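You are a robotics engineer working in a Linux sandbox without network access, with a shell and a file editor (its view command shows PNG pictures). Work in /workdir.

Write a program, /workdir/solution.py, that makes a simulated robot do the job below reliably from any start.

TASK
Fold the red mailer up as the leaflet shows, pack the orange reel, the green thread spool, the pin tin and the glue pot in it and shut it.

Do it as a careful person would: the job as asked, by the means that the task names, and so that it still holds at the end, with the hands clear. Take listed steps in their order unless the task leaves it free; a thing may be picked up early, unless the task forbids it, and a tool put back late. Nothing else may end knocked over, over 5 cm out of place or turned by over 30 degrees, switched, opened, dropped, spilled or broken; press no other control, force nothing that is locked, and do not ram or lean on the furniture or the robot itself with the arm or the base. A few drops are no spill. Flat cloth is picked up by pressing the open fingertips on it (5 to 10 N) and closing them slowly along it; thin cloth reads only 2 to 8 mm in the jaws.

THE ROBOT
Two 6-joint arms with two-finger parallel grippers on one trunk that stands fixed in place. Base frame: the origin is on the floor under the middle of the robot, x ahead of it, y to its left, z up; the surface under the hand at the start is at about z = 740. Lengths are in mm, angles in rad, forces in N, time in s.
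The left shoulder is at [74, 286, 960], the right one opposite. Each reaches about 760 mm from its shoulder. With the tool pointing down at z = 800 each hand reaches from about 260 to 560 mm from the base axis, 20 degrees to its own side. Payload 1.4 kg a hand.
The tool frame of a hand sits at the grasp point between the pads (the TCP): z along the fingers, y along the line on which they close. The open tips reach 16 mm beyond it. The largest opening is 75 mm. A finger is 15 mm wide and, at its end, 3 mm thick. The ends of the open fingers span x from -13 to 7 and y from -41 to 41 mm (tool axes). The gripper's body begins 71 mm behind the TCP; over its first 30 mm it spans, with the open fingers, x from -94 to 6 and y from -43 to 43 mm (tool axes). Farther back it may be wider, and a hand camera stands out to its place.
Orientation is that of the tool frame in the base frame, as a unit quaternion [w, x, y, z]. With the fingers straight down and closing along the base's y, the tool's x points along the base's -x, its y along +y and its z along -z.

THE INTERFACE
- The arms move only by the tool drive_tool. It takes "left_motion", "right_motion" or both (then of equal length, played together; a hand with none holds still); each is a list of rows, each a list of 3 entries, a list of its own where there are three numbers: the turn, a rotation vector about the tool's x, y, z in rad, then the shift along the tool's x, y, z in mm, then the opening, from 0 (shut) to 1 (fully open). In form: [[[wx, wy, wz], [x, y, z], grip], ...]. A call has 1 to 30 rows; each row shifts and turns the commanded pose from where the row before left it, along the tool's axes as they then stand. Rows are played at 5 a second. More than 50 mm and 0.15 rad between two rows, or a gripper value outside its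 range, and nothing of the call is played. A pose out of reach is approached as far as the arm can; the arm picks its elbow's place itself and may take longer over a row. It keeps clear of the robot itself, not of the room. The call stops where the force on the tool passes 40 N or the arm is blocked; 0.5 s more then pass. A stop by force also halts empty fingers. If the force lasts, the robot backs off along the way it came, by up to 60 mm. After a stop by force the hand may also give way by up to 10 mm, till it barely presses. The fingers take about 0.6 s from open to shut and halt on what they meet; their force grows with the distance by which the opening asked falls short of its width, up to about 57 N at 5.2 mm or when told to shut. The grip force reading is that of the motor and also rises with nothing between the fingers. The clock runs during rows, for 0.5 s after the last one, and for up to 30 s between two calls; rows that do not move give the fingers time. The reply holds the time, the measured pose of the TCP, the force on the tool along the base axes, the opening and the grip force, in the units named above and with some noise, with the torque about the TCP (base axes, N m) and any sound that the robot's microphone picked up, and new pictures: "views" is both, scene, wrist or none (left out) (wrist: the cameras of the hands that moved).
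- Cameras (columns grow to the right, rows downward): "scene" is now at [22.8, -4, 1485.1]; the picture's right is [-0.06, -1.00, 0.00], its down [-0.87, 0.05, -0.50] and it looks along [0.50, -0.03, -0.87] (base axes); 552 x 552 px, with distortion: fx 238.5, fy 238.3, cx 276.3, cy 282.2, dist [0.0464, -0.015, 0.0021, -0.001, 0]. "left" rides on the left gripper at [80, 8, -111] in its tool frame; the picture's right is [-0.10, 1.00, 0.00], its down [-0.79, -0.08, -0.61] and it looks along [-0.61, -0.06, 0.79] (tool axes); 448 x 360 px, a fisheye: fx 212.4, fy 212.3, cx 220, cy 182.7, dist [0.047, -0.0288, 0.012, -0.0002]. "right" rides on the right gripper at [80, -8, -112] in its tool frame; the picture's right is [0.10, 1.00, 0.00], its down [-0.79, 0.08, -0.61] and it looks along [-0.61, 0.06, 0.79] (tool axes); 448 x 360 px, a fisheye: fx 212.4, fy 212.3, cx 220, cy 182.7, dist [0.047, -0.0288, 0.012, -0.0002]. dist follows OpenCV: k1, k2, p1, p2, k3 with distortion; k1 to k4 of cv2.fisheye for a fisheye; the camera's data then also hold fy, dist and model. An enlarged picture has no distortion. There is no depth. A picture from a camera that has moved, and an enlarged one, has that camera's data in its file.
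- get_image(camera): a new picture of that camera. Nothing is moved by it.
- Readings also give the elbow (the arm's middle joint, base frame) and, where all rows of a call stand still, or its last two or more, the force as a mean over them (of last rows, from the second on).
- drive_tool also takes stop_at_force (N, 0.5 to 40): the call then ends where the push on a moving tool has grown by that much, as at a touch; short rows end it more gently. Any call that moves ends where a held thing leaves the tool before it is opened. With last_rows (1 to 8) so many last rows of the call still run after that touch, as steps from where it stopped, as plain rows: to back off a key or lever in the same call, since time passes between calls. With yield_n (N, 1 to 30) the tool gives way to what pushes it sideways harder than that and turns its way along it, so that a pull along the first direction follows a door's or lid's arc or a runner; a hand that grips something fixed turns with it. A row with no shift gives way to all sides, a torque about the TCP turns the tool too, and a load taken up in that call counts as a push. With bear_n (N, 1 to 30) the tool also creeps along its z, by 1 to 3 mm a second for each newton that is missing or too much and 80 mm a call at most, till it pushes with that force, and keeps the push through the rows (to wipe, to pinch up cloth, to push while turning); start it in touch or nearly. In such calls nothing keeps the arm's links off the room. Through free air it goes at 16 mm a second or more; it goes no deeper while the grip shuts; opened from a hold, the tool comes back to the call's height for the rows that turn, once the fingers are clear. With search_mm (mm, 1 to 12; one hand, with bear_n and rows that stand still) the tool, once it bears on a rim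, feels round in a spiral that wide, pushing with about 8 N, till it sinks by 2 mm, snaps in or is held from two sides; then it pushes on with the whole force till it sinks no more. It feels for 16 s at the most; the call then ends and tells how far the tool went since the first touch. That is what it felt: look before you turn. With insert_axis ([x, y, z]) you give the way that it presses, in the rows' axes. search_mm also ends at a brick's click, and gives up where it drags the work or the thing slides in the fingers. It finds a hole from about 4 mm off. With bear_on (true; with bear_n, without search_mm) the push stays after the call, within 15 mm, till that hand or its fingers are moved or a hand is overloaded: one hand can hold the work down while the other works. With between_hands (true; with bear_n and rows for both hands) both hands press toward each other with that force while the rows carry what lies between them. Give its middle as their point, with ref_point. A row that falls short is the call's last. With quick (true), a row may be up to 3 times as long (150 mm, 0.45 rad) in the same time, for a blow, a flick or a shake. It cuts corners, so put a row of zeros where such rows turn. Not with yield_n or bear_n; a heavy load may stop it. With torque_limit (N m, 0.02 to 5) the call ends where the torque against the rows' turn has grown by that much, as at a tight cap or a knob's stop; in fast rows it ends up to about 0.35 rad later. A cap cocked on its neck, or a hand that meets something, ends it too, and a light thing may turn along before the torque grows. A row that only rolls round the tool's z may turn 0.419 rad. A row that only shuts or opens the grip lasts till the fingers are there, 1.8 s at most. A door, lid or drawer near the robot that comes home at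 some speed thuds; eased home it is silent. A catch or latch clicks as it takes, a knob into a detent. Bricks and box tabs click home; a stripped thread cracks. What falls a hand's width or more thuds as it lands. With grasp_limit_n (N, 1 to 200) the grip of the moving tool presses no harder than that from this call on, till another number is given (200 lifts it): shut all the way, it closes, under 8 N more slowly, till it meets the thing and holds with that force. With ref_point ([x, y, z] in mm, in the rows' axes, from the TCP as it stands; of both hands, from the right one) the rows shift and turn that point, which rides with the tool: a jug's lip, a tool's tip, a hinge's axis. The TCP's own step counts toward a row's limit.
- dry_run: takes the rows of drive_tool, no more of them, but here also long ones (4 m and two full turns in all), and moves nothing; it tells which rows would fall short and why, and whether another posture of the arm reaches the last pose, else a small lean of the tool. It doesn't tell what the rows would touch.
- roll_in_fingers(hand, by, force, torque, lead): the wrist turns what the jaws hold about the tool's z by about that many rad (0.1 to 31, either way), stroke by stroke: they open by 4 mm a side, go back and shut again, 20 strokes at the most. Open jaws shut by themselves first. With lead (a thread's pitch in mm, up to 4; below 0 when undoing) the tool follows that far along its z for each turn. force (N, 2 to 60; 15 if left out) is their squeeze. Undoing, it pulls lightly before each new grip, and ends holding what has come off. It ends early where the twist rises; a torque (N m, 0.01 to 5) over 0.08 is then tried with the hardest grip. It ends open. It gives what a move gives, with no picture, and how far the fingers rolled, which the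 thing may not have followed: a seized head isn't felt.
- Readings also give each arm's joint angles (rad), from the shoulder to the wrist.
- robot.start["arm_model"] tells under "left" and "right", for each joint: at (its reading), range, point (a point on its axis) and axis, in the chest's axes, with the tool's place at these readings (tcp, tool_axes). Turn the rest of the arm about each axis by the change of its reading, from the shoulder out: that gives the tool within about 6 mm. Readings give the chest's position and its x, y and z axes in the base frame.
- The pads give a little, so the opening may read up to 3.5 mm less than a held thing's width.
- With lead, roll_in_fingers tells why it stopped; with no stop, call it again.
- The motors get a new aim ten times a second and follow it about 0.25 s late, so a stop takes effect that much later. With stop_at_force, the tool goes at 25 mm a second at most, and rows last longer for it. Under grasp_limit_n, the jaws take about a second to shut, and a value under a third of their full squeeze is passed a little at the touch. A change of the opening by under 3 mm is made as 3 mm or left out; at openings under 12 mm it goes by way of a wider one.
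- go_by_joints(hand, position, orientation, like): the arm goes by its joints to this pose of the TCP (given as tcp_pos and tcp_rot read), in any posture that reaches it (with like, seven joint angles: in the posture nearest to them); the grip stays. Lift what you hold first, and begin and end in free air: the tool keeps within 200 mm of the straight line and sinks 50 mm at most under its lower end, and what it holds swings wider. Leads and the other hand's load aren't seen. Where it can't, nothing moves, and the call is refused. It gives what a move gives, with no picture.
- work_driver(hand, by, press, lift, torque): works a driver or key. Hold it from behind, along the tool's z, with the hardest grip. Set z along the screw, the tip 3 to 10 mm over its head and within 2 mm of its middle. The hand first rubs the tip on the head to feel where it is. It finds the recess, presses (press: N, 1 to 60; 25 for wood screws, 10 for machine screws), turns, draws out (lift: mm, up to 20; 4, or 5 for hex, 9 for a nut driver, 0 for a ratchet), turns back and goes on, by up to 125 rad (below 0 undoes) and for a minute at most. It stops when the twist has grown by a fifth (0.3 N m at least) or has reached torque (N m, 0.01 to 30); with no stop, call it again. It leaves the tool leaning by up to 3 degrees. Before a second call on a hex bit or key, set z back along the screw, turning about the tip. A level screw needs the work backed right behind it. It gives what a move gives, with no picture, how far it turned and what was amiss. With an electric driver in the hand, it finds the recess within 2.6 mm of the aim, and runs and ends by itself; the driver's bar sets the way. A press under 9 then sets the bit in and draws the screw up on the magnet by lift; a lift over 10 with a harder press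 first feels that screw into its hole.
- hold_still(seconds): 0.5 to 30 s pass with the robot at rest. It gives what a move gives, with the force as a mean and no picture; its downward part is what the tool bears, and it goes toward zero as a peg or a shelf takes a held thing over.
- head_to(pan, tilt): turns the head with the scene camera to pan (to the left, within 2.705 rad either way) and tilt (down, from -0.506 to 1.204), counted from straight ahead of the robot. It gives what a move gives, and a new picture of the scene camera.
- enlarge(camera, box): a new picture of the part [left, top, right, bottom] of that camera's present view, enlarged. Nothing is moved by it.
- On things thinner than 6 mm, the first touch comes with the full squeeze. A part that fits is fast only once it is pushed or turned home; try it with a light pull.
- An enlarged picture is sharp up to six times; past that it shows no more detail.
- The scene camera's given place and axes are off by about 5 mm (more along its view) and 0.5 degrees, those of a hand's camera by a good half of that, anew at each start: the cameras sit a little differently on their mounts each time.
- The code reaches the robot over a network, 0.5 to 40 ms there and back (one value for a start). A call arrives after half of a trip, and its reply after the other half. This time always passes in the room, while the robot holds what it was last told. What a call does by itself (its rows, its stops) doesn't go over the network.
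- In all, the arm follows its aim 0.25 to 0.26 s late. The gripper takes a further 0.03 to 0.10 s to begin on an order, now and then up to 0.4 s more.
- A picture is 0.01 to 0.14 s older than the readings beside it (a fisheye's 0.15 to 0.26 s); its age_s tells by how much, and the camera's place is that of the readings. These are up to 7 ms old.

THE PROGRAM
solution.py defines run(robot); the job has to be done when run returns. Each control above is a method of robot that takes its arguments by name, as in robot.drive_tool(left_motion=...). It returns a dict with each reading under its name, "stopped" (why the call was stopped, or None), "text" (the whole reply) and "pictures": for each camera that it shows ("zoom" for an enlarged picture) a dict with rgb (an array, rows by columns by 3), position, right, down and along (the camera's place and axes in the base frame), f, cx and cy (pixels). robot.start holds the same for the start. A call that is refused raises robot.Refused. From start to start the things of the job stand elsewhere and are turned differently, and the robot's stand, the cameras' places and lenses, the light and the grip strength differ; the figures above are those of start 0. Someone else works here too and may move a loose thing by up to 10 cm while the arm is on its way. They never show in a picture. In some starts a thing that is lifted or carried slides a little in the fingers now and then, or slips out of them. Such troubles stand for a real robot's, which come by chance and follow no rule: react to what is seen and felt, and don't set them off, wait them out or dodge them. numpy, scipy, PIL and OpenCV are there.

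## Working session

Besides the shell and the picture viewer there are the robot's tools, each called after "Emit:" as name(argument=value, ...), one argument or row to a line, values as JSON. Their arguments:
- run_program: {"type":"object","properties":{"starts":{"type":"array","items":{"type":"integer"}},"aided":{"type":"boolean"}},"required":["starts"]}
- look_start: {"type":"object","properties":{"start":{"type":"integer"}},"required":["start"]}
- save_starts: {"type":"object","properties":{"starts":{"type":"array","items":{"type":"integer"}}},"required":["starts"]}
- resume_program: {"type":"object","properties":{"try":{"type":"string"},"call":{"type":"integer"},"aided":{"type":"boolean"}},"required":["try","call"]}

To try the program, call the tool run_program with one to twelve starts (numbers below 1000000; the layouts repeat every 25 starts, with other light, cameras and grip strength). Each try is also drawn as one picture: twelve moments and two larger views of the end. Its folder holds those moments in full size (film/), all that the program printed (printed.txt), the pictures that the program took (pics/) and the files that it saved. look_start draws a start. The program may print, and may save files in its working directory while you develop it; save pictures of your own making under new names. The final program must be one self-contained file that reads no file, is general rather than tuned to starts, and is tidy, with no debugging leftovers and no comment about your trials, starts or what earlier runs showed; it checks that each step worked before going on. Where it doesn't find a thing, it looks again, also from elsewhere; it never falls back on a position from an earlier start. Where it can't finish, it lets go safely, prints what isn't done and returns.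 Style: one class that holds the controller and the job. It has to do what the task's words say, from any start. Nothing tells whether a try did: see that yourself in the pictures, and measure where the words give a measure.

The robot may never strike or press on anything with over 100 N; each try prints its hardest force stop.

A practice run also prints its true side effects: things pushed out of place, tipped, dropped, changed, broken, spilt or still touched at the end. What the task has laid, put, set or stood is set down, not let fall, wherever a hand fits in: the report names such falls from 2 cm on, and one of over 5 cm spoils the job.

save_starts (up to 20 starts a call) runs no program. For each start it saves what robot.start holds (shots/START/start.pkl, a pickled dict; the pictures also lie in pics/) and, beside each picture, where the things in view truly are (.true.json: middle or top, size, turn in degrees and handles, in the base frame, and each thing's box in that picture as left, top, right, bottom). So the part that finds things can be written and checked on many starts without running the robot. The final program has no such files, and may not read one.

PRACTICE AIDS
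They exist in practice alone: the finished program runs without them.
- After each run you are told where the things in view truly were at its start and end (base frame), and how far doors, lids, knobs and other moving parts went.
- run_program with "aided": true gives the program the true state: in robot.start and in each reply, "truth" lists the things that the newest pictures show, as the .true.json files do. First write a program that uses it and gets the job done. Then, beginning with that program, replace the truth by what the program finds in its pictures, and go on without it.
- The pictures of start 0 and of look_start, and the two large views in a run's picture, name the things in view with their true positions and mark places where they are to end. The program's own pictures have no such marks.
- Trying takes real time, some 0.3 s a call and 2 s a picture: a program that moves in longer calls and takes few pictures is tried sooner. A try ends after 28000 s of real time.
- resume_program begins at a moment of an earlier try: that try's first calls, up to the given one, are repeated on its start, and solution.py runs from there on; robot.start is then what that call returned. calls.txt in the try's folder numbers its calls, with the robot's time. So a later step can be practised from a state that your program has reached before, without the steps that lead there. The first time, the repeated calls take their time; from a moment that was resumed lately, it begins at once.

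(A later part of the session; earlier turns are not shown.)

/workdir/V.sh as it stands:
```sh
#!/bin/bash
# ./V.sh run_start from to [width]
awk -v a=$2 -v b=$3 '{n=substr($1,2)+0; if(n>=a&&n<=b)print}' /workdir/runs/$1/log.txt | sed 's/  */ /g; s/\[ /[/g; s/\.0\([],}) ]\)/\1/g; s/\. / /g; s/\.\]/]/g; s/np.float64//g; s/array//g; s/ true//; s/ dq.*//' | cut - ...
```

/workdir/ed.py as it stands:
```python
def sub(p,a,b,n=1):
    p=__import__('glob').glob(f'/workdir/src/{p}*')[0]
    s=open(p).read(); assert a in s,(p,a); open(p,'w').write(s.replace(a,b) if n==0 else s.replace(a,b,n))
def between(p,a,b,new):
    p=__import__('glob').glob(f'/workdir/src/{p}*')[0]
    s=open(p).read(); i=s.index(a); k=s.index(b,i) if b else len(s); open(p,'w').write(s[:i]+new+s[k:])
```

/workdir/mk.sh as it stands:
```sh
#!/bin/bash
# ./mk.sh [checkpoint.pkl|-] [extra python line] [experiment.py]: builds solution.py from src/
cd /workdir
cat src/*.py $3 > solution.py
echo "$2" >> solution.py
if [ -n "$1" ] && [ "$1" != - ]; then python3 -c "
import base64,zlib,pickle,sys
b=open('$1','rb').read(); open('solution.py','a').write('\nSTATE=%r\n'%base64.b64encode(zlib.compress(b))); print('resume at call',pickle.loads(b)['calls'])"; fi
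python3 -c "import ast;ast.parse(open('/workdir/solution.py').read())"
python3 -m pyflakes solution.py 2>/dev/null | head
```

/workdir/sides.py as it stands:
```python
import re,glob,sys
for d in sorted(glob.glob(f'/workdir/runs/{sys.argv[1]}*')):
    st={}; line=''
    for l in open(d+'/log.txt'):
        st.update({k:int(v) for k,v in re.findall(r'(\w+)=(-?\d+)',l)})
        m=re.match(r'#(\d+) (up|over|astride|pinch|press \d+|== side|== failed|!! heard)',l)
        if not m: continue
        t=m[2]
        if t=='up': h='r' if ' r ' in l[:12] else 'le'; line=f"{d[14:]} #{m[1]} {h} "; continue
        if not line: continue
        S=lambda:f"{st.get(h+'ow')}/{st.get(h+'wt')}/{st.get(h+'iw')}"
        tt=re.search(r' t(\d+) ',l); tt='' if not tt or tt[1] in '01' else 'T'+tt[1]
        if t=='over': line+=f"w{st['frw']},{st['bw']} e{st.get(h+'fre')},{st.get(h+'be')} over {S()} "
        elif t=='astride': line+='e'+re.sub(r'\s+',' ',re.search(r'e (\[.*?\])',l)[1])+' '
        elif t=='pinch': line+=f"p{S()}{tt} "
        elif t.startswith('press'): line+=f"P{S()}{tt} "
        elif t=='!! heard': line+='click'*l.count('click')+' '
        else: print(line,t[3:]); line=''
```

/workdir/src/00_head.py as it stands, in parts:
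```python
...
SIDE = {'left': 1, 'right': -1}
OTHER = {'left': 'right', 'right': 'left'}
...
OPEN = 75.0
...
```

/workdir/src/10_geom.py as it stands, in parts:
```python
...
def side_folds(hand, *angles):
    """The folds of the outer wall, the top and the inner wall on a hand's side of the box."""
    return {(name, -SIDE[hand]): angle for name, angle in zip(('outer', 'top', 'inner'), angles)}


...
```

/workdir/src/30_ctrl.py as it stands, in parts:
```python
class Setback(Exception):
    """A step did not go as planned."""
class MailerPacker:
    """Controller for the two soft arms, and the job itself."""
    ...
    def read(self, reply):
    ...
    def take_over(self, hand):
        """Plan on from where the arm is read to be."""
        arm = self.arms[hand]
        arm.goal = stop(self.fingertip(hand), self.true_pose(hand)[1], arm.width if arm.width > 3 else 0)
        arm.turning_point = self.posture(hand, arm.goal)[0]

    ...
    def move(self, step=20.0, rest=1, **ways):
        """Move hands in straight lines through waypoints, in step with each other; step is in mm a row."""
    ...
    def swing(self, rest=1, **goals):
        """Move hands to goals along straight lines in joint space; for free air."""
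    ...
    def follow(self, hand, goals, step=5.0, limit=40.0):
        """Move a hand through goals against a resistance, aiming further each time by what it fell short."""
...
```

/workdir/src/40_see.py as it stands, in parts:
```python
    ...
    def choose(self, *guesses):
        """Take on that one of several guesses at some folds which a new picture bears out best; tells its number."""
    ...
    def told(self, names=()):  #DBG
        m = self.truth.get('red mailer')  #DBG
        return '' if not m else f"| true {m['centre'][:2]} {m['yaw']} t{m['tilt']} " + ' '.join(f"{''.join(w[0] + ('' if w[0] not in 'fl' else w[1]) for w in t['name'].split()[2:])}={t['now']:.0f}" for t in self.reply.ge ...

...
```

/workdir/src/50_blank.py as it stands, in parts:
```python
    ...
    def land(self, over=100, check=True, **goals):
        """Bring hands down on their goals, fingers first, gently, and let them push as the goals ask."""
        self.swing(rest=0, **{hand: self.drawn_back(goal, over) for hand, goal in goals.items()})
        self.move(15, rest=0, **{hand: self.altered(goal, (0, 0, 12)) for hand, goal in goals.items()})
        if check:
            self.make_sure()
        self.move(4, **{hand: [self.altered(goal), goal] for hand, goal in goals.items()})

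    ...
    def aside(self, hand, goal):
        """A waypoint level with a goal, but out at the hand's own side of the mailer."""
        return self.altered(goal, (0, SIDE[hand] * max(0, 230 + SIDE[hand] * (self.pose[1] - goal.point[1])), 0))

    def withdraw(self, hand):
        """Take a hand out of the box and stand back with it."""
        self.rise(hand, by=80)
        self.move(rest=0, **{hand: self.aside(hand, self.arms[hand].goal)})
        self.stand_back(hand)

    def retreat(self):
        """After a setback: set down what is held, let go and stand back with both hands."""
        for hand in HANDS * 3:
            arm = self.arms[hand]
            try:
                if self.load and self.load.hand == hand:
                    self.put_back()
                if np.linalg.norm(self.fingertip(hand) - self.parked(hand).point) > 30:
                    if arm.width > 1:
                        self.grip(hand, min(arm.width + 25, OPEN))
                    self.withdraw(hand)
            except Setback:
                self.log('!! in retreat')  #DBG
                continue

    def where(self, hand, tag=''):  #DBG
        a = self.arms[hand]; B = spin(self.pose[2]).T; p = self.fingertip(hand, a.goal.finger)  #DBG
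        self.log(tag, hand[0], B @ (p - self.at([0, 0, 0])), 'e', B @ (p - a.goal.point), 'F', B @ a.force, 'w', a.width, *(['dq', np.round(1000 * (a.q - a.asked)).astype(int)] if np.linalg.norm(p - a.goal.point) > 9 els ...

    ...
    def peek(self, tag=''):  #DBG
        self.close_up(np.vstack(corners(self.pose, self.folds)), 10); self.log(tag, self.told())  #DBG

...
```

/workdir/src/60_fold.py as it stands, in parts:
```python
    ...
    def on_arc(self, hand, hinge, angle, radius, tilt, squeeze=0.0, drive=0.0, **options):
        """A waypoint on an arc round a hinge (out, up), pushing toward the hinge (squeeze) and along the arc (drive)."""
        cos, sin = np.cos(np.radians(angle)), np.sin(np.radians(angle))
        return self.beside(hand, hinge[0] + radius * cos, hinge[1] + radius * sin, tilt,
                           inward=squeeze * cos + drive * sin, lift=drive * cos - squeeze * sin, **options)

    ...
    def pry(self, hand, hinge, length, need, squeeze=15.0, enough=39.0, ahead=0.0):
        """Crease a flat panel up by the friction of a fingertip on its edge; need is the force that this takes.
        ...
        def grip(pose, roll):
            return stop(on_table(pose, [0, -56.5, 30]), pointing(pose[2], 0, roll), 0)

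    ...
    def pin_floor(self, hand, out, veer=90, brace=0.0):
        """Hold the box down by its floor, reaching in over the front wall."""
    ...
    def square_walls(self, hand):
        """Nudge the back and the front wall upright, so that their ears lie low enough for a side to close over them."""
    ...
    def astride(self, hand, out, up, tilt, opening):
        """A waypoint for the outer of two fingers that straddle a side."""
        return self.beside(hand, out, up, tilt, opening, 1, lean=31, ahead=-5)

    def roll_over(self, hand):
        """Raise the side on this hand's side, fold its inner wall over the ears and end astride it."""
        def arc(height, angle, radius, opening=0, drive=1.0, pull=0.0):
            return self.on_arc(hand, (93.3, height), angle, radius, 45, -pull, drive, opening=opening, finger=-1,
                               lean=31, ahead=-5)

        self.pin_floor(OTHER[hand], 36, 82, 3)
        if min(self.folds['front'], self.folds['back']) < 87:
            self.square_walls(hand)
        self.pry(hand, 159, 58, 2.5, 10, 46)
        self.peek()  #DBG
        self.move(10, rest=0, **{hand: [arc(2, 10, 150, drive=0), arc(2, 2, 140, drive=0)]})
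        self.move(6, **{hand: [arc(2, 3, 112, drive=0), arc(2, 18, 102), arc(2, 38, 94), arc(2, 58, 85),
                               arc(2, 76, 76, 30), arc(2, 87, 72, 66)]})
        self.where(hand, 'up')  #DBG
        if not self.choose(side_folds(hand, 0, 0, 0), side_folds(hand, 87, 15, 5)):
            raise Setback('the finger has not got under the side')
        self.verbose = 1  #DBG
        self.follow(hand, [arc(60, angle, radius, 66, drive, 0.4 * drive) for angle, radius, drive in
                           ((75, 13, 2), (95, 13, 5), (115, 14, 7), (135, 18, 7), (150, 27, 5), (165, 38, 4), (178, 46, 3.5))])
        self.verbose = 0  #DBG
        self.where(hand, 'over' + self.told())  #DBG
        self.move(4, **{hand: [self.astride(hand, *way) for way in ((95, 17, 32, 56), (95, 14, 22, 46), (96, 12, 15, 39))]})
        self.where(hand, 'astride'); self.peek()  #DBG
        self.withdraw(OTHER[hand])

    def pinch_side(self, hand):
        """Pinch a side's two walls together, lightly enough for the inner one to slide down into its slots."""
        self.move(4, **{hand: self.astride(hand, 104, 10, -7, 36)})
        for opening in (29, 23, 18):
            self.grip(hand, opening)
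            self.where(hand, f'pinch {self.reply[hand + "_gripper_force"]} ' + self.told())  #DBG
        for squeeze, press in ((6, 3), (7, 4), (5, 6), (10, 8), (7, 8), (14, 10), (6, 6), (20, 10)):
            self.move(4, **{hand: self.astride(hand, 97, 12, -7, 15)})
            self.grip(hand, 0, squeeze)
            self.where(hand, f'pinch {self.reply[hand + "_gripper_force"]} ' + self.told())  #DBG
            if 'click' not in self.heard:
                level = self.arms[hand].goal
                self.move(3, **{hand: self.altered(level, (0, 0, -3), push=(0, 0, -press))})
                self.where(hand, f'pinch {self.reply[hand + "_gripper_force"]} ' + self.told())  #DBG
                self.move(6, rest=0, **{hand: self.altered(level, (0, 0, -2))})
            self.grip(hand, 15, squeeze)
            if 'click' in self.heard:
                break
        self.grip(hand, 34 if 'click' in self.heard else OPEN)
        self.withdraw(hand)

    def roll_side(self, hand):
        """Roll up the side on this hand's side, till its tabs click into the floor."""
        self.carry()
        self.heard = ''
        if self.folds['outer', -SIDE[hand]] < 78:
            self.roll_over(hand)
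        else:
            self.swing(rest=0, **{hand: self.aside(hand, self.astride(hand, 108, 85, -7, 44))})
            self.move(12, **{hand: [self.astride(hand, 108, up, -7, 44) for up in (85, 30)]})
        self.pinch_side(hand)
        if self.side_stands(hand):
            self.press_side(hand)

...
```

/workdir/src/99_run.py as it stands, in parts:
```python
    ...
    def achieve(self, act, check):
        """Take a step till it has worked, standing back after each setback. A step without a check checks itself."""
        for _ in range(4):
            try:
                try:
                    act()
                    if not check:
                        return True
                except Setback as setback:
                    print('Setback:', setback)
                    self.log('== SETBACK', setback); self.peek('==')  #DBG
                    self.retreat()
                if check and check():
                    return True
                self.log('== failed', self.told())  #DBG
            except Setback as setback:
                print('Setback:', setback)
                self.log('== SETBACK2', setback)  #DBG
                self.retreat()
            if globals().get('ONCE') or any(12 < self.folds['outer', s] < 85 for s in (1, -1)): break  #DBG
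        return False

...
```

View /workdir/runs/081_start114/film.png

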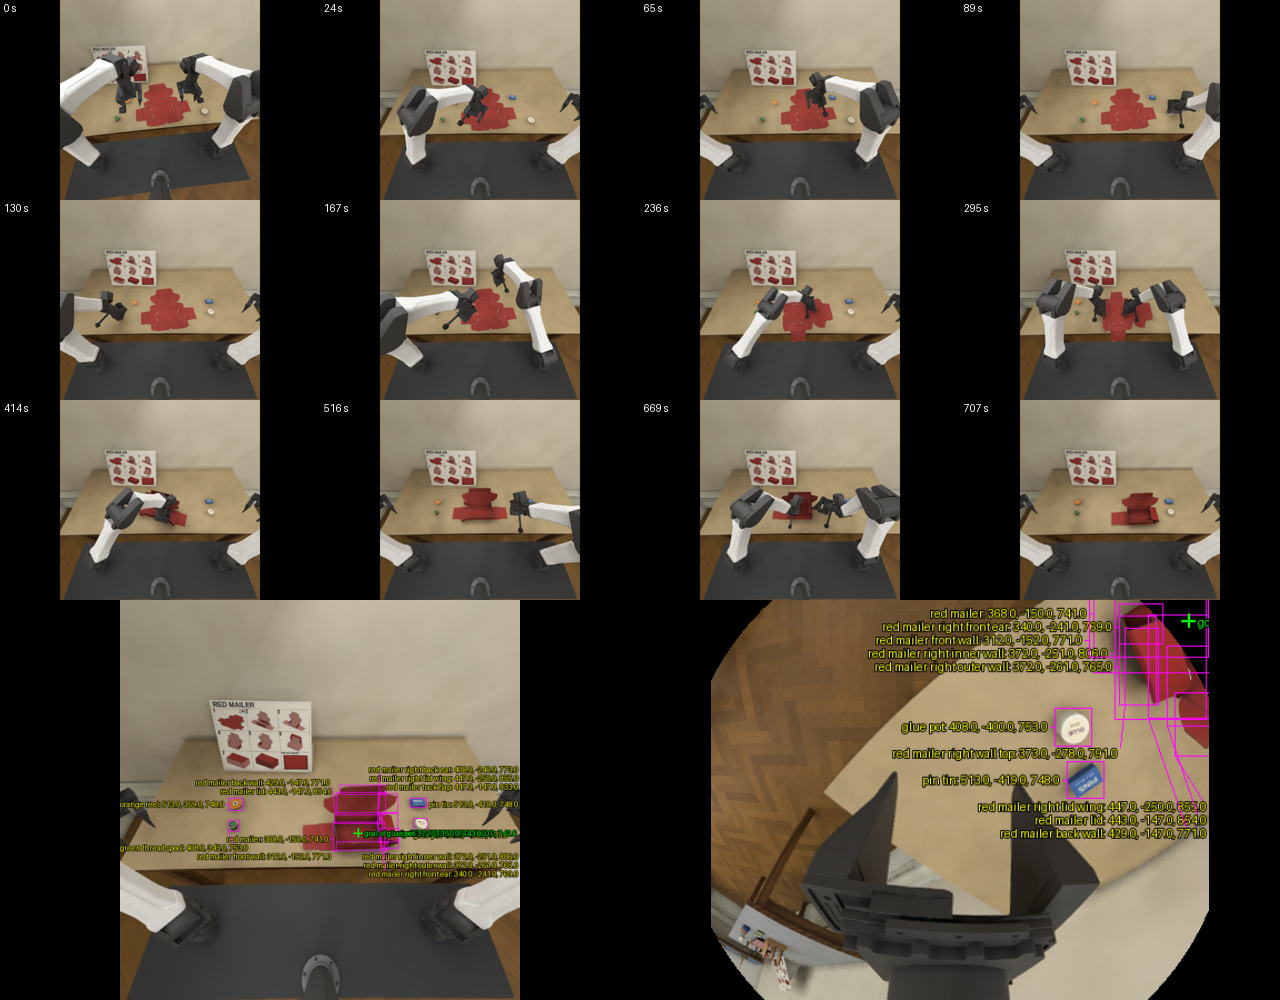

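```bash
cd /workdir && for s in 104 113 114; do tail -3 runs/080_start$s/log.txt | cut -c1-200; done; cat > /tmp/e1.py <<'EOF'
exec(open('/workdir/ed.py').read())
sub('30', "arm.width if arm.width > 3 else 0)", "min(arm.width, OPEN) * (arm.width > 3))")
sub('50', "self.grip(hand, min(arm.width + 25, OPEN))", "self.grip(hand, OPEN)")
between('60', "    def roll_over(self, hand):", "    def pinch_side", '''    def roll_over(self, hand):
        """Raise the side on this hand's side and fold its inner wall over the ears.

        The fingertip first pushes just above the narrow top, or only the crease beyond the top would give.
        """
        def arc(height, angle, radius, opening=0, drive=1.0):
            return self.on_arc(hand, (93.3, height), angle, radius, 45, -0.4 * drive * (height > 2), drive,
                               opening=opening, finger=-1, lean=31, ahead=-5)

        if self.folds['outer', -SIDE[hand]] < 25:
            self.pry(hand, 159, 58, 2.5, 10, 50)
        else:
            self.land(60, False, **{hand: arc(2, 10, 150, drive=0)})
        self.peek()  #DBG
        self.move(10, rest=0, **{hand: [arc(2, 10, 150, drive=0), arc(2, 2, 140, drive=0)]})
        self.move(6, **{hand: [arc(2, 3, 112, drive=0), arc(2, 18, 102), arc(2, 38, 94), arc(2, 58, 85),
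                               arc(2, 76, 76, 30), arc(2, 87, 71, 66)]})
        self.where(hand, 'up')  #DBG
        if not self.choose(side_folds(hand, 0, 0, 0), side_folds(hand, 87, 10, 10)):
            raise Setback('the finger has not got under the side')
        self.verbose = 1  #DBG
        self.follow(hand, [arc(60, angle, radius, 66, drive) for angle, radius, drive in (
            (75, 12, 2), (95, 12, 5), (115, 13, 7), (135, 18, 7), (150, 27, 5), (165, 38, 4), (178, 46, 3.5))])
        self.verbose = 0  #DBG
        self.where(hand, 'over' + self.told())  #DBG

    def straddle(self, hand):
        """Bring a side that is flat or has sprung open between the fingers, while the other hand holds the floor."""
        self.pin_floor(OTHER[hand], 36, 82, 4)
        if min(self.folds['front'], self.folds['back']) < 87:
            self.square_walls(hand)
        if self.folds['top', -SIDE[hand]] + self.folds['inner', -SIDE[hand]] < 70:
            self.roll_over(hand)
        else:
            self.land(60, False, **{hand: self.astride(hand, 150, 32, 45, 66)})
            self.move(5, **{hand: [self.astride(hand, 100, 30, 45, 66), self.astride(hand, 95, 17, 45, 66)]})
            self.where(hand, 'over' + self.told())  #DBG
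        self.move(4, **{hand: [self.astride(hand, *way) for way in
                               ((95, 17, 32, 56), (95, 14, 22, 46), (96, 12, 15, 39))]})
        self.where(hand, 'astride'); self.peek()  #DBG
        self.withdraw(OTHER[hand])

''')
sub('60', "            self.roll_over(hand)\n        else:\n            self.swing(rest=0, **{hand: self.aside(hand, self.astride(hand, 108", "            self.straddle(hand)\n        else:\n            self.swing(rest=0, **{hand: self.aside(hand, self.astride(hand, 108")
sub('99', "if globals().get('ONCE') or any(12 < self.folds['outer', s] < 85 for s in (1, -1)): break", "if globals().get('ONCE'): break")
EOF
python3 /tmp/e1.py; cat > ex/sab.py <<'EOF'

_orig = MailerPacker.pinch_side
def _once(self, hand):
    MailerPacker.pinch_side = _orig
    self.move(4, **{hand: self.astride(hand, 104, 10, -7, 36)})
    self.grip(hand, 23)
    raise Setback('test')
MailerPacker.pinch_side = _once
EOF
./mk.sh runs/080_start114/ck_ears.pkl "LAST='sides'" ex/sab.py
```

```text
#486 choose 1 [31415, 34385, 29946, 27777] | true [402.0, 5.0] -90.0 t0 rwt=33
#487 survey [403.    3.5 -90.2] {('outer', 1): 51, ('top', 1): 49, ('inner', 1): 64} 229 0.94 0.18 | true [402.0, 5.0] -90.0 t0 rwt=33
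#487 == failed | true [402.0, 5.0] -90.0 t0 rwt=33
#440 choose 1 [36087, 39270, 34800, 32230] | true [401.0, 6.0] -92.0 t0 rwt=33
#441 survey [402.    4.9 -92.5] {('outer', 1): 50, ('top', 1): 48, ('inner', 1): 66} 241 0.95 0.142 | true [401.0, 6.0] -92.0 t0 rwt=33
#441 == failed | true [401.0, 6.0] -92.0 t0 rwt=33
#460 choose 1 [36081, 39149, 34716, 32245] | true [411.0, 8.0] -90.0 t0 rwt=32
#461 survey [412.7   7.5 -89.8] {('outer', 1): 51, ('top', 1): 48, ('inner', 1): 67} 236 0.94 0.149 | true [411.0, 8.0] -90.0 t0 rwt=32
#461 == failed | true [411.0, 8.0] -90.0 t0 rwt=32
resume at call 354
```

Emit:
resume_program(
  try="080_start114",
  call=354,
  aided=true,
)

```text
start 114: the program ran to its end; ended at 970 s after 212 calls; force stops 0; side effects: none; picture: runs/082_start114/film.png
truly, at the start (base frame, mm): red mailer middle [386.0, -66.0, 741.0], turned -84.0 degrees; orange reel middle [506.0, 219.0, 748.0], turned -11.0 degrees; red mailer inside top [390.0, -66.0, 743.0], turned -84.0 degrees; green thread spool middle [349.0, 288.0, 753.0], turned -95.0 degrees; pin tin middle [556.0, -287.0, 748.0], turned -102.0 degrees; glue pot middle [337.0, -383.0, 753.0], turned -166.0 degrees; red mailer right front ear middle [314.0, -189.0, 741.0], turned to -0.0 degrees (shut 90.0, open 0.0); red mailer right wall top middle [402.0, -221.0, 741.0], turned to 0.0 degrees (shut 90.0, open 0.0); red mailer right outer wall middle [399.0, -188.0, 741.0], turned to -0.0 degrees (shut 90.0, open 0.0); red mailer right inner wall middle [406.0, -253.0, 741.0], turned to 0.0 degrees (shut 90.0, open 0.0); red mailer front wall middle [301.0, -75.0, 741.0], turned to 0.0 degrees (shut 90.0, open 0.0); red mailer right back ear middle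 [482.0, -171.0, 741.0], turned to 0.0 degrees (shut 90.0, open 0.0); red mailer left inner wall middle [366.0, 121.0, 741.0], turned to 0.0 degrees (shut 90.0, open 0.0); red mailer left wall top middle [369.0, 89.0, 741.0], turned to 0.0 degrees (shut 90.0, open 0.0); red mailer left front ear middle [289.0, 39.0, 741.0], turned to -0.0 degrees (shut 90.0, open 0.0); red mailer left outer wall middle [373.0, 56.0, 741.0], turned to -0.0 degrees (shut 90.0, open 0.0)
truly, at the end (base frame, mm): red mailer middle [412.0, 5.0, 741.0], turned -92.0 degrees; orange reel middle [513.0, 359.0, 748.0], turned 4.0 degrees; red mailer inside top [416.0, 5.0, 743.0], turned -92.0 degrees; green thread spool middle [408.0, 345.0, 753.0], turned -50.0 degrees; pin tin middle [513.0, -419.0, 748.0], turned -87.0 degrees; glue pot middle [408.0, -400.0, 753.0], turned -106.0 degrees
truly, parts that move: red mailer right front ear turns from 90 (shut) to 0 (open) degrees: -0 at the start, -0 to 90.2 on the way, 89.5 at the end; red mailer right wall top turns from 90 (shut) to 0 (open) degrees: 0 at the start, -0.1 to 95.9 on the way, 87.8 at the end; red mailer right outer wall turns from 90 (shut) to 0 (open) degrees: -0 at the start, -0 to 90.4 on the way, 89.5 at the end; red mailer right inner wall turns from 90 (shut) to 0 (open) degrees: 0 at the start, 0 to 110.9 on the way, 91.6 at the end; red mailer front wall turns from 90 (shut) to 0 (open) degrees: 0 at the start, 0 to 92.4 on the way, 90.4 at the end; red mailer right back ear turns from 90 (shut) to 0 (open) degrees: 0 at the start, 0 to 90.1 on the way, 89.5 at the end; red mailer left inner wall turns from 90 (shut) to 0 (open) degrees: 0 at the start, 0 to 110.5 on the way, 90.9 at the end; red mailer left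 wall top turns from 90 (shut) to 0 (open) degrees: 0 at the start, -0.1 to 98.2 on the way, 88.4 at the end
Setback: test
```

```bash
cd /workdir && ./V.sh 082_start114 378 600 200 | grep -v pinch; python3 sides.py 082
```

```text
#381 pry 14 54.7| [410, 0] -90 t0 riw=6 rwt=6 lefre=90 frw=91 lebe=85 bw=90 rbe=86 r [212.2 2.1 14.8] e [-1.6 2.1 1.2] F [10.9 -0.6 -3.6] w 24.8
#382 pry 30 54.8| [410, 0] -90 t0 riw=14 lefre=90 rwt=14 frw=91 lebe=85 bw=90 rbe=86 rfre=89 r [206.6 1.7 29.3] e [-2.5 1.7 2.2] F [9.9 -0.1 -0.9] w 24.8
#383 pry 48 56.8| [410, 0] -90 t0 riw=32 lefre=90 frw=91 lebe=85 rwt=15 bw=90 rbe=86 rfre=89 r [197.2 1.4 44.1] e [-2.9 1.4 4.1] F [6 -1.3 -0.7] w 24.4
#384 pry 67 57.8| [410, 0] -90 t0 riw=51 lefre=90 frw=91 lebe=85 bw=90 rwt=15 rbe=86 r [181.6 1.4 55.2] e [-4.7 1.4 4.3] F [4.6 -0.1 -1.4] w 24.1
#386 | [410, 0] -90 t0 riw=22 lefre=90 frw=91 lebe=85 bw=90
#389 up r [93 0.3 82.8] e [-4 5.3 9.9] F [2.2 0.2 7.2] w 66.2
#390 choose 1 [15604, 20211] | [410, 0] -90 t0 rwt=14 riw=51 row=77 rfre=89 lefre=90 rbe=88 frw=91 lebe=85 bw=89
#391 follow [-5.8 4.6 11.8] lead [0 0 0] | [410, 0] -90 t0 rwt=14 riw=50 row=78 rfre=89 lefre=90 rbe=88 frw=91 lebe=85 bw=89
#392 follow [-10 4.9 13.8] lead [2.9 -2.3 -5.9] | [410, 0] -90 t0 rwt=11 riw=42 row=86 rfre=89 rbe=89 lefre=90 frw=91 lebe=85 bw=89
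#393 follow [-9.7 2.2 10.9] lead [7.9 -4.7 -12.8] | [410, 0] -90 t0 rwt=11 row=90 riw=43 rfre=90 rbe=90 lefre=90 frw=91 lebe=85 bw=89
#394 follow [-3.9 -0.3 4.7] lead [12.8 -5.8 -18.2] | [410, 0] -90 t0 rwt=14 row=90 rfre=90 riw=51 rbe=90 lefre=90 frw=91 lebe=85 bw=89
#395 follow [3.6 -0.5 -4.7] lead [14.7 -5.6 -20.6] | [410, 0] -90 t0 rwt=28 row=90 rfre=90 riw=58 rbe=90 lefre=90 frw=91 lebe=85 bw=89
#396 follow [7 -0.8 -10 ] lead [12.9 -5.4 -18.2] | [410, 0] -90 t0 row=90 rwt=49 rfre=90 riw=56 rbe=90 lefre=90 frw=91 lebe=85 bw=89
#397 follow [6.6 -3.1 -11.1] lead [9.5 -5 -13.2] | [410, 0] -90 t0 row=90 rfre=90 rwt=57 riw=56 rbe=90 lefre=90 frw=91 lebe=85 bw=89
#397 over| [410, 0] -90 t0 row=90 rfre=90 rwt=57 riw=56 rbe=90 lefre=90 frw=91 lebe=85 bw=89 r [54 -8.1 50.5] e [-2.8 1.9 2.1] F [5.3 -2.9 7.4] w 65.9
#398 astride r [95.1 -5.1 12.5] e [-0.9 -0.1 0.5] F [5.1 -5.8 3.5] w 38.9
#399 | [410, 0] -90 t0 riw=63 row=88 rfre=89 rwt=84 rbe=89 lefre=90 frw=91 lebe=85 bw=89
#405 == SETBACK test
#406 == | [415, 7] -89 t0 riw=94 row=89 rfre=90 rwt=76 rbe=90 frw=91 bw=89 lefre=90
#407 !! right hand out of reach, approached as far as the arm can: row 1 (row 1: the arm can't take that pose from this posture; short by 0 mm and 0.07 rad)
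#411 !! astray r [528.3 -132.9 157.4] e [8.5 -9.4 -32.6] F [-5.9 -3.7 -2.2] w 74.7
#413 choose 1 [36048, 37797, 33301, 31134] | [412, 7] -91 t0 rwt=53
#414 survey [413.5 5.6 -90.8] {('outer', 1): 53, ('top', 1): 47, ('inner', 1): 56} 236 0.96 0.15 | [412, 7] -91 t0 rwt=53
#414 == failed | [412, 7] -91 t0 rwt=53
#415 survey [413.5 5.6 -90.7] {'back': 88} 312 0.97 0.033 | [412, 7] -91 t0 rwt=53
#418 survey [413.5 5.7 -90.6] {} 248 0.96 0.041 | [412, 7] -91 t0 frw=91 lefre=89 lebe=85 bw=88 tfl=20 rfre=89 riw=50
#421 hold l [-35 -1.4 3.1] e [1 -11.4 0.1] F [-2.3 -1.4 25.7] w 0
#422 survey [413.5 5.7 -90.6] {} 265 0.96 0.03 | [412, 7] -91 t0 lefre=89 frw=91 lebe=85 bw=88 rfre=89 rbe=86
#429 back| [412, 6] -91 t0 lefre=89 frw=91 lebe=85 bw=89 riw=50 rbe=86 rwt=53 r [99.4 65.1 100.1] e [0.4 -2.6 -2.4] F [0.2 10.1 -1 ] w 0.0
#430 back| [412, 6] -91 t0 lefre=89 frw=91 lebe=85 bw=89 rwt=53 riw=50 r [200.7 -2 98.8] e [0.7 -2 -1.2] F [2.1 7.4 -1 ] w 0.0
#430 !! margin ['right'] -0.0
#433 front| [413, 6] -91 t0 rfre=89 lefre=89 frw=92 lebe=85 bw=89 riw=50 row=51 rwt=53 rbe=86 r [64.4 -58.3 46 ] e [-0.6 -0.3 1 ] F [4.2 -10.8 4 ] w 0.0
#433 !! margin ['right'] -0.0
#434 front| [413, 6] -91 t0 lefre=89 frw=91 lebe=85 bw=89 rfre=89 rwt=53 riw=50 row=51 r [128.5 -92.9 71.9] e [-1.5 2.1 1.9] F [-4.5 2.3 -2.1] w 0.0
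#438 over| [413, 6] -91 t0 riw=55 row=73 rwt=59 rfre=89 rbe=88 lefre=89 frw=91 lebe=85 bw=89 r [99.5 -3.2 14.1] e [4.5 1.8 -2.9] F [5.1 -2.8 5 ] w 65.5
#439 astride r [94.3 0.3 15.6] e [-1.7 5.3 3.6] F [3.3 -4.4 3.2] w 37.7
#440 | [413, 6] -91 t0 riw=84 row=87 rfre=89 rwt=64 rbe=89 lefre=89 frw=91 lebe=85 bw=89
#458 !! right hand out of reach, approached as far as the arm can: row 1 (row 1: the arm can't take that pose from this posture; short by 0 mm and 0.07 rad)
#463 !! right hand out of reach, approached as far as the arm can: row 1 (row 1: the arm can't take that pose from this posture; short by 0 mm and 0.052 rad)
#472 !! heard: click, click
#478 !! astray r [538.9 -131.1 137.9] e [11.9 -13.4 -52.1] F [-6.1 -3.2 -1.3] w 74.7
#480 choose 0 [41793, 38159, 34507, 32675] | [414, 11] -90 t0 
#481 survey [415.6 10.8 -89.3] {} 213 0.77 0.03 | [414, 11] -90 t0 
#486 press 4| [414, 11] -90 t0 rwt=79 riw=100 row=90 rfre=90 rbe=90 frw=91 bw=88 tfl=20 r [86.1 -3.8 62.8] e [1.1 -3.8 0.8] F [-0.6 0.1 8.6] w 0.0
#487 press 10| [414, 11] -90 t0 rwt=79 riw=100 row=90 rfre=90 rbe=90 frw=91 bw=88 tfl=20 r [85.8 -4.5 60.8] e [0.8 -4.5 -1.2] F [0.4 -1.2 12.8] w 0.0
#488 press 16| [414, 11] -90 t0 rwt=88 riw=92 row=90 rfre=90 rbe=90 frw=91 bw=88 tfl=20 r [85.3 -4.8 58.6] e [0.3 -4.8 -3.4] F [-2.5 0.9 18.9] w 0.0
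#493 choose 0 [43180, 39623, 35920, 34160] | [413, 11] -90 t0 
#494 survey [415.4 10.4 -89.4] {} 209 0.75 0.032 | [413, 11] -90 t0 
#494 == side1 | [413, 11] -90 t0 
#495 survey [414.6 10.5 -89.6] {'back': 88} 257 0.93 0.034 | [413, 11] -90 t0 
#498 survey [414.5 10.6 -89.7] {} 202 0.93 0.044 | [413, 11] -90 t0 rwt=88 frw=91 rfre=90 riw=92 row=90 rbe=90 bw=88 tfl=20
#501 hold r [31.7 3.3 1.1] e [-4.3 -6.7 -1.9] F [1.5 -1.4 23.5] w 0.0
#502 survey [414.6 10.8 -89.6] {} 209 0.93 0.038 | [413, 11] -90 t0 riw=92 row=90 rbe=90 rfre=90 rwt=88 bw=88 frw=91 lefre=89
#509 pry 20 56.0| [414, 11] -90 t0 leiw=10 riw=92 row=90 rbe=90 lewt=10 rfre=90 rwt=88 bw=88 frw=91 l [-211.7 -3 21 ] e [2.1 -3 7.4] F [-9.4 0.5 -1.6] w 24.4
#510 pry 44 57.9| [414, 11] -90 t0 leiw=25 riw=92 row=90 rbe=90 rfre=90 rwt=88 bw=88 lewt=19 frw=91 l [-200.7 -3.2 42.2] e [5.4 -3.2 9.8] F [-6.8 -1.1 -1.6] w 24.4
#511 pry 66 58.2| [414, 11] -90 t0 leiw=46 riw=92 row=90 rbe=90 rfre=90 rwt=88 bw=88 frw=91 lewt=19 l [-182.7 -3.3 55.2] e [6.8 -3.3 6.3] F [-3.7 1.2 -1.4] w 24.1
#513 | [414, 11] -90 t0 riw=92 leiw=19 row=90 rbe=90 rfre=90 rwt=88 bw=88 frw=91 lewt=4
#516 up l [-95.6 -4.3 84.8] e [1.4 0.7 11.9] F [-2.6 0.1 5.3] w 66.2
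#517 choose 1 [24636, 30724] | [414, 11] -90 t0 lewt=17 leiw=40 leow=77 riw=92 row=90 lefre=89 rbe=90 rfre=90 rwt=88 bw=88
#518 follow [2.3 1.9 14.1] lead [0 0 0] | [414, 11] -90 t0 lewt=16 leiw=37 leow=80 riw=92 lefre=89 row=90 rbe=90 rfre=90 rwt=88 bw=88
#519 follow [8.5 1.4 14.5] lead [-1.2 -0.9 -7 ] | [414, 11] -90 t0 lewt=13 leow=89 leiw=32 riw=92 lefre=89 row=90 rbe=90 rfre=90 lebe=89 rwt=88
#520 follow [9.2 0.1 11.5] lead [-5.4 -1.7 -14.3] | [414, 11] -90 t0 lewt=16 leow=90 lefre=90 leiw=36 riw=92 row=90 lebe=90 rbe=90 rfre=90 rwt=88
#521 follow [4.8 -0.2 4.5] lead [-10 -1.7 -20 ] | [414, 11] -90 t0 lewt=22 leow=90 lefre=90 leiw=46 riw=92 lebe=90 row=90 rbe=90 rfre=90 rwt=88
#522 follow [-3.3 0.6 -1.9] lead [-12.5 -1.6 -22.3] | [414, 11] -90 t0 lewt=35 leow=90 lefre=90 leiw=47 riw=92 lebe=90 row=90 rbe=90 rfre=90 rwt=88
#523 follow [-7.7 -1.6 -10.9] lead [-10.8 -1.9 -21.4] | [414, 11] -90 t0 leow=90 lefre=90 lewt=63 leiw=44 lebe=90 riw=92 row=90 rbe=90 rfre=90 rwt=88
#524 follow [-10.3 -3.1 -9.9] lead [-6.9 -1.1 -15.9] | [414, 11] -90 t0 lefre=90 leow=90 lewt=71 leiw=42 lebe=90 riw=92 row=90 rbe=90 rfre=90 rwt=88
#524 over| [414, 11] -90 t0 lefre=90 leow=90 lewt=71 leiw=42 lebe=90 riw=92 row=90 rbe=90 rfre=90 rwt=88 l [-57.7 -8.1 51.7] e [-3.4 -2 6 ] F [-7.4 -5.1 10.4] w 66.2
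#525 astride l [-96.3 -5.5 18.4] e [-0.3 -0.5 6.4] F [-4.3 -6.2 3.8] w 37.7
#526 | [414, 11] -90 t0 lefre=90 leiw=45 leow=89 lewt=98 lebe=89 riw=92 row=90 rbe=90 rfre=90 rwt=88
#533 !! stopped in row 1 (left hand): the held thing left the tool; the commanded pose is now the measured one
#543 !! heard: click, click
#551 choose 0 [42056, 37354, 32361, 30298] | [413, 5] -92 t0 
#552 survey [414.5 4.6 -91.7] {} 161 0.68 0.025 | [413, 5] -92 t0 
#557 press 4| [413, 5] -92 t0 lewt=80 leiw=99 leow=90 lefre=90 lebe=90 frw=90 bw=89 tfl=20 l [-87.9 -2.8 64.1] e [-2.9 -2.8 2.1] F [0.8 -0.1 8.8] w 0.0
#558 press 10| [413, 5] -92 t0 lewt=83 leiw=96 leow=90 lefre=90 lebe=90 frw=90 bw=89 tfl=20 l [-87.6 -4.1 62.1] e [-2.6 -4.1 0.1] F [-0.5 -1.7 13.1] w 0.0
#559 press 16| [413, 5] -92 t0 lewt=90 leiw=91 leow=90 lefre=90 lebe=90 frw=90 bw=89 tfl=20 l [-86.5 -4.9 60.8] e [-1.5 -4.9 -1.2] F [0.1 0.4 18.3] w 0.0
#565 choose 0 [45571, 40948, 35935, 34019] | [412, 5] -92 t0 
#566 survey [414.2 5 -91.6] {} 172 0.7 0.023 | [412, 5] -92 t0 
#566 == sides | [412, 5] -92 t0 
082_start114 #389 r w91,89 e90,90 over 90/57/56 e[-0.9 -0.1 0.5]  failed
082_start114 #516 le w91,88 e90,90 over 90/71/42 e[-0.3 -0.5 6.4] p90/88/74 p89/80/88 p90/71/103 p90/70/110 p90/70/110 clickclick p90/80/101 P90/80/99 P90/83/96 P90/90/91  side
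```

```bash
cd /workdir && cat > /tmp/e1.py <<'EOF'
exec(open('/workdir/ed.py').read())
sub('60', """        self.move(6, **{hand: [arc(2, 3, 112, drive=0), arc(2, 18, 102), arc(2, 38, 94), arc(2, 58, 85),
                               arc(2, 76, 76, 30), arc(2, 87, 71, 66)]})""", """        self.move(6, **{hand: [arc(2, 3, 112, drive=0), arc(2, 8, 90), arc(2, 25, 74), arc(2, 45, 70), arc(2, 62, 70),
                               arc(2, 76, 70, 30), arc(2, 87, 70, 66)]})""")
EOF
python3 /tmp/e1.py; ./mk.sh runs/080_start114/ck_ears.pkl "LAST='sides'"
```

```text
resume at call 354
```

Emit:
resume_program(
  try="080_start114",
  call=354,
  aided=true,
)

```text
start 114: the program ran to its end; ended at 867 s after 150 calls; force stops 0; side effects: none; picture: runs/083_start114/film.png
truly, at the start (base frame, mm): red mailer middle [386.0, -66.0, 741.0], turned -84.0 degrees; orange reel middle [506.0, 219.0, 748.0], turned -11.0 degrees; red mailer inside top [390.0, -66.0, 743.0], turned -84.0 degrees; green thread spool middle [349.0, 288.0, 753.0], turned -95.0 degrees; pin tin middle [556.0, -287.0, 748.0], turned -102.0 degrees; glue pot middle [337.0, -383.0, 753.0], turned -166.0 degrees; red mailer right front ear middle [314.0, -189.0, 741.0], turned to -0.0 degrees (shut 90.0, open 0.0); red mailer right wall top middle [402.0, -221.0, 741.0], turned to 0.0 degrees (shut 90.0, open 0.0); red mailer right outer wall middle [399.0, -188.0, 741.0], turned to -0.0 degrees (shut 90.0, open 0.0); red mailer right inner wall middle [406.0, -253.0, 741.0], turned to 0.0 degrees (shut 90.0, open 0.0); red mailer front wall middle [301.0, -75.0, 741.0], turned to 0.0 degrees (shut 90.0, open 0.0); red mailer right back ear middle [482.0,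 -171.0, 741.0], turned to 0.0 degrees (shut 90.0, open 0.0); red mailer left inner wall middle [366.0, 121.0, 741.0], turned to 0.0 degrees (shut 90.0, open 0.0); red mailer left wall top middle [369.0, 89.0, 741.0], turned to 0.0 degrees (shut 90.0, open 0.0); red mailer left front ear middle [289.0, 39.0, 741.0], turned to -0.0 degrees (shut 90.0, open 0.0); red mailer left outer wall middle [373.0, 56.0, 741.0], turned to -0.0 degrees (shut 90.0, open 0.0)
truly, at the end (base frame, mm): red mailer middle [413.0, -3.0, 741.0], turned -91.0 degrees; orange reel middle [513.0, 359.0, 748.0], turned 4.0 degrees; red mailer inside top [417.0, -3.0, 743.0], turned -91.0 degrees; green thread spool middle [408.0, 345.0, 753.0], turned -50.0 degrees; pin tin middle [513.0, -419.0, 748.0], turned -87.0 degrees; glue pot middle [408.0, -400.0, 753.0], turned -106.0 degrees
truly, parts that move: red mailer right front ear turns from 90 (shut) to 0 (open) degrees: -0 at the start, -0 to 90.7 on the way, 89.5 at the end; red mailer right wall top turns from 90 (shut) to 0 (open) degrees: 0 at the start, -1.1 to 98.1 on the way, 89.2 at the end; red mailer right outer wall turns from 90 (shut) to 0 (open) degrees: -0 at the start, -0 to 90.5 on the way, 89.5 at the end; red mailer right inner wall turns from 90 (shut) to 0 (open) degrees: 0 at the start, 0 to 109.2 on the way, 90.1 at the end; red mailer front wall turns from 90 (shut) to 0 (open) degrees: 0 at the start, 0 to 92.4 on the way, 89.9 at the end; red mailer right back ear turns from 90 (shut) to 0 (open) degrees: 0 at the start, 0 to 90.5 on the way, 89.5 at the end; red mailer left inner wall turns from 90 (shut) to 0 (open) degrees: 0 at the start, -1.2 to 109.2 on the way, 89.3 at the end; red mailer left wall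 top turns from 90 (shut) to 0 (open) degrees: 0 at the start, -0.1 to 99.4 on the way, 90.1 at the end
```

```bash
cd /workdir && ./V.sh 083_start114 378 600 200 | grep -E "pry|up |follow|over|astride|==|!!" | sed 's/lefre=[0-9]*//; s/lebe=[0-9]*//; s/frw=[0-9]*//; s/rfre=[0-9]*//; s/rbe=[0-9]*//'; python3 sides.py 083; grep -n "walls" runs/080_start108/log.txt | head -3
```

```text
#381 pry 13 54.8| [410, 0] -90 t0 riw=6 rwt=6    bw=89  r [212.3 1.7 14.6] e [-1.5 1.7 0.9] F [10 -0.8 -2.5] w 24.8
#382 pry 28 54.6| [410, 0] -90 t0 riw=13  rwt=13   bw=89   r [207.4 1.6 27.3] e [-1.8 1.6 0.5] F [11 -0.2 -2 ] w 24.8
#383 pry 45 55.3| [410, 0] -90 t0 riw=28    rwt=15 bw=89   r [198.2 1.2 41 ] e [-3.3 1.2 2.6] F [9 -0.3 0.7] w 24.4
#384 pry 62 56.6| [410, 0] -90 t0 riw=50    bw=89 rwt=13   r [185.2 0.7 52.1] e [-3.6 0.7 2.7] F [5.7 0.2 1 ] w 24.4
#388 up r [96.1 -0.9 74.5] e [-0.8 4.1 2.6] F [2 1.3 5.3] w 65.9
#390 follow [-0.7 4.1 3.6] lead [0 0 0] | [410, 0] -90 t0 rwt=3 row=90  riw=24     bw=89
#391 follow [-2.9 3.7 6.6] lead [0.4 -2.1 -1.8] | [410, 0] -90 t0 rwt=8 row=90  riw=31     bw=89
#392 follow [-4.9 1.8 7 ] lead [1.8 -3.9 -5.1] | [410, 0] -90 t0 rwt=13 row=90  riw=39     bw=89
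#393 follow [-1.2 1.3 3.1] lead [4.2 -4.8 -8.6] | [410, 0] -90 t0 rwt=20 row=90  riw=44     bw=89
#394 follow [-3.6 -1.1 -0.7] lead [4.9 -5.4 -10.2] | [410, 0] -90 t0 rwt=32 row=90  riw=49     bw=89
#395 follow [3.5 -2.1 -7.4] lead [6.7 -4.9 -9.8] | [410, 0] -90 t0 rwt=50 row=90  riw=48     bw=89
#396 follow [4.8 -3.5 -8.1] lead [4.9 -3.8 -6.1] | [410, 0] -90 t0  row=90 rwt=61 riw=47     bw=89
#396 over| [410, 0] -90 t0  row=90 rwt=61 riw=47     bw=89 r [52.2 -8.5 53.5] e [-0.1 0.3 -2 ] F [3.7 -0.8 5.5] w 65.9
#397 astride r [95.8 -6.7 11.3] e [-0.2 -1.7 -0.7] F [4.6 -5.7 3.1] w 37.7
#409 !! heard: click, click
#431 == side1 | [412, 5] -88 t0 
#446 pry 20 56.3| [412, 6] -88 t0 leiw=10 riw=90 row=90  lewt=10  rwt=89 bw=88  l [-212 2.4 20.9] e [1.7 2.4 7.2] F [-10.5 0.1 -2 ] w 24.8
#447 pry 41 58.4| [412, 6] -88 t0 leiw=15 riw=90 row=90   rwt=89 lewt=22 bw=88  l [-202.9 2.2 40.5] e [3.3 2.2 8.4] F [-6.1 -0.9 -2.3] w 24.4
#448 pry 63 59.5| [412, 6] -88 t0 leiw=15 riw=90 row=90   rwt=89 bw=88  lewt=45 l [-186 1.7 55 ] e [5.7 1.7 7.6] F [-3.3 0.5 -1.6] w 24.4
#452 up l [-96.7 -3.8 80.2] e [0.3 1.2 8.3] F [-4.2 -2.6 4.4] w 66.2
#454 follow [1.6 1.6 9 ] lead [0 0 0] | [412, 6] -88 t0 lewt=27 leow=87 riw=90 leiw=3  row=90   rwt=89 
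#455 follow [7.3 1.7 9.3] lead [-0.8 -0.8 -4.5] | [412, 6] -88 t0 lewt=33 leow=90 riw=90  leiw=4 row=90    rwt=89
#456 follow [5.1 1.3 8.9] lead [-4.4 -1.7 -9.1] | [412, 6] -88 t0 lewt=36 leow=90  riw=90 leiw=5 row=90    rwt=89
#457 follow [1.3 0.7 4.8] lead [-7 -2.3 -13.6] | [412, 6] -88 t0 lewt=46 leow=90  riw=90 leiw=8 row=90    rwt=89
#458 follow [0.2 -1.8 -2.4] lead [-7.6 -2.6 -16 ] | [412, 6] -88 t0 lewt=70 leow=90  leiw=8 riw=90  row=90   rwt=89
#459 follow [-7.2 -2 -7.6] lead [-7.7 -1.7 -14.8] | [412, 6] -88 t0 lewt=88 leow=90  leiw=8 riw=90  row=90   rwt=89
#460 follow [-5.1 -3.6 -8.8] lead [-4.1 -0.7 -11 ] | [412, 6] -88 t0  leow=90 lewt=98 leiw=8 riw=90  row=90   rwt=89
#460 over| [412, 6] -88 t0  leow=90 lewt=98 leiw=8 riw=90  row=90   rwt=89 l [-52.4 -8.6 52.8] e [-1 -2.9 2.2] F [-4 -3.5 6.3] w 66.6
#461 astride l [-95.2 -4.9 19.9] e [0.8 0.1 7.9] F [-4.9 -5.5 5 ] w 37.7
#469 !! stopped in row 1 (left hand): the held thing left the tool; the commanded pose is now the measured one
#472 !! stopped in row 1 (left hand): the held thing left the tool; the commanded pose is now the measured one
#480 !! heard: click, click
#504 == sides | [413, -3] -91 t0 
083_start114 #388 r w91,89 e90,90 over 90/61/47 e[-0.2 -1.7 -0.7] p89/87/78 p89/76/95 p90/70/105 p90/79/102 clickclick p90/80/101 P90/80/99 P90/86/94 P90/89/91  side
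083_start114 #452 le w90,88 e90,90 over 90/98/8 e[0.8 0.1 7.9] p90/88/74 p90/75/93 p90/69/109 p90/77/103T2 p90/79/102 clickclick p90/81/100T2 P90/81/98 P90/86/94 P90/91/89  side
96:#224 == walls | true [403.0, 10.0] -175.0 t0 
```

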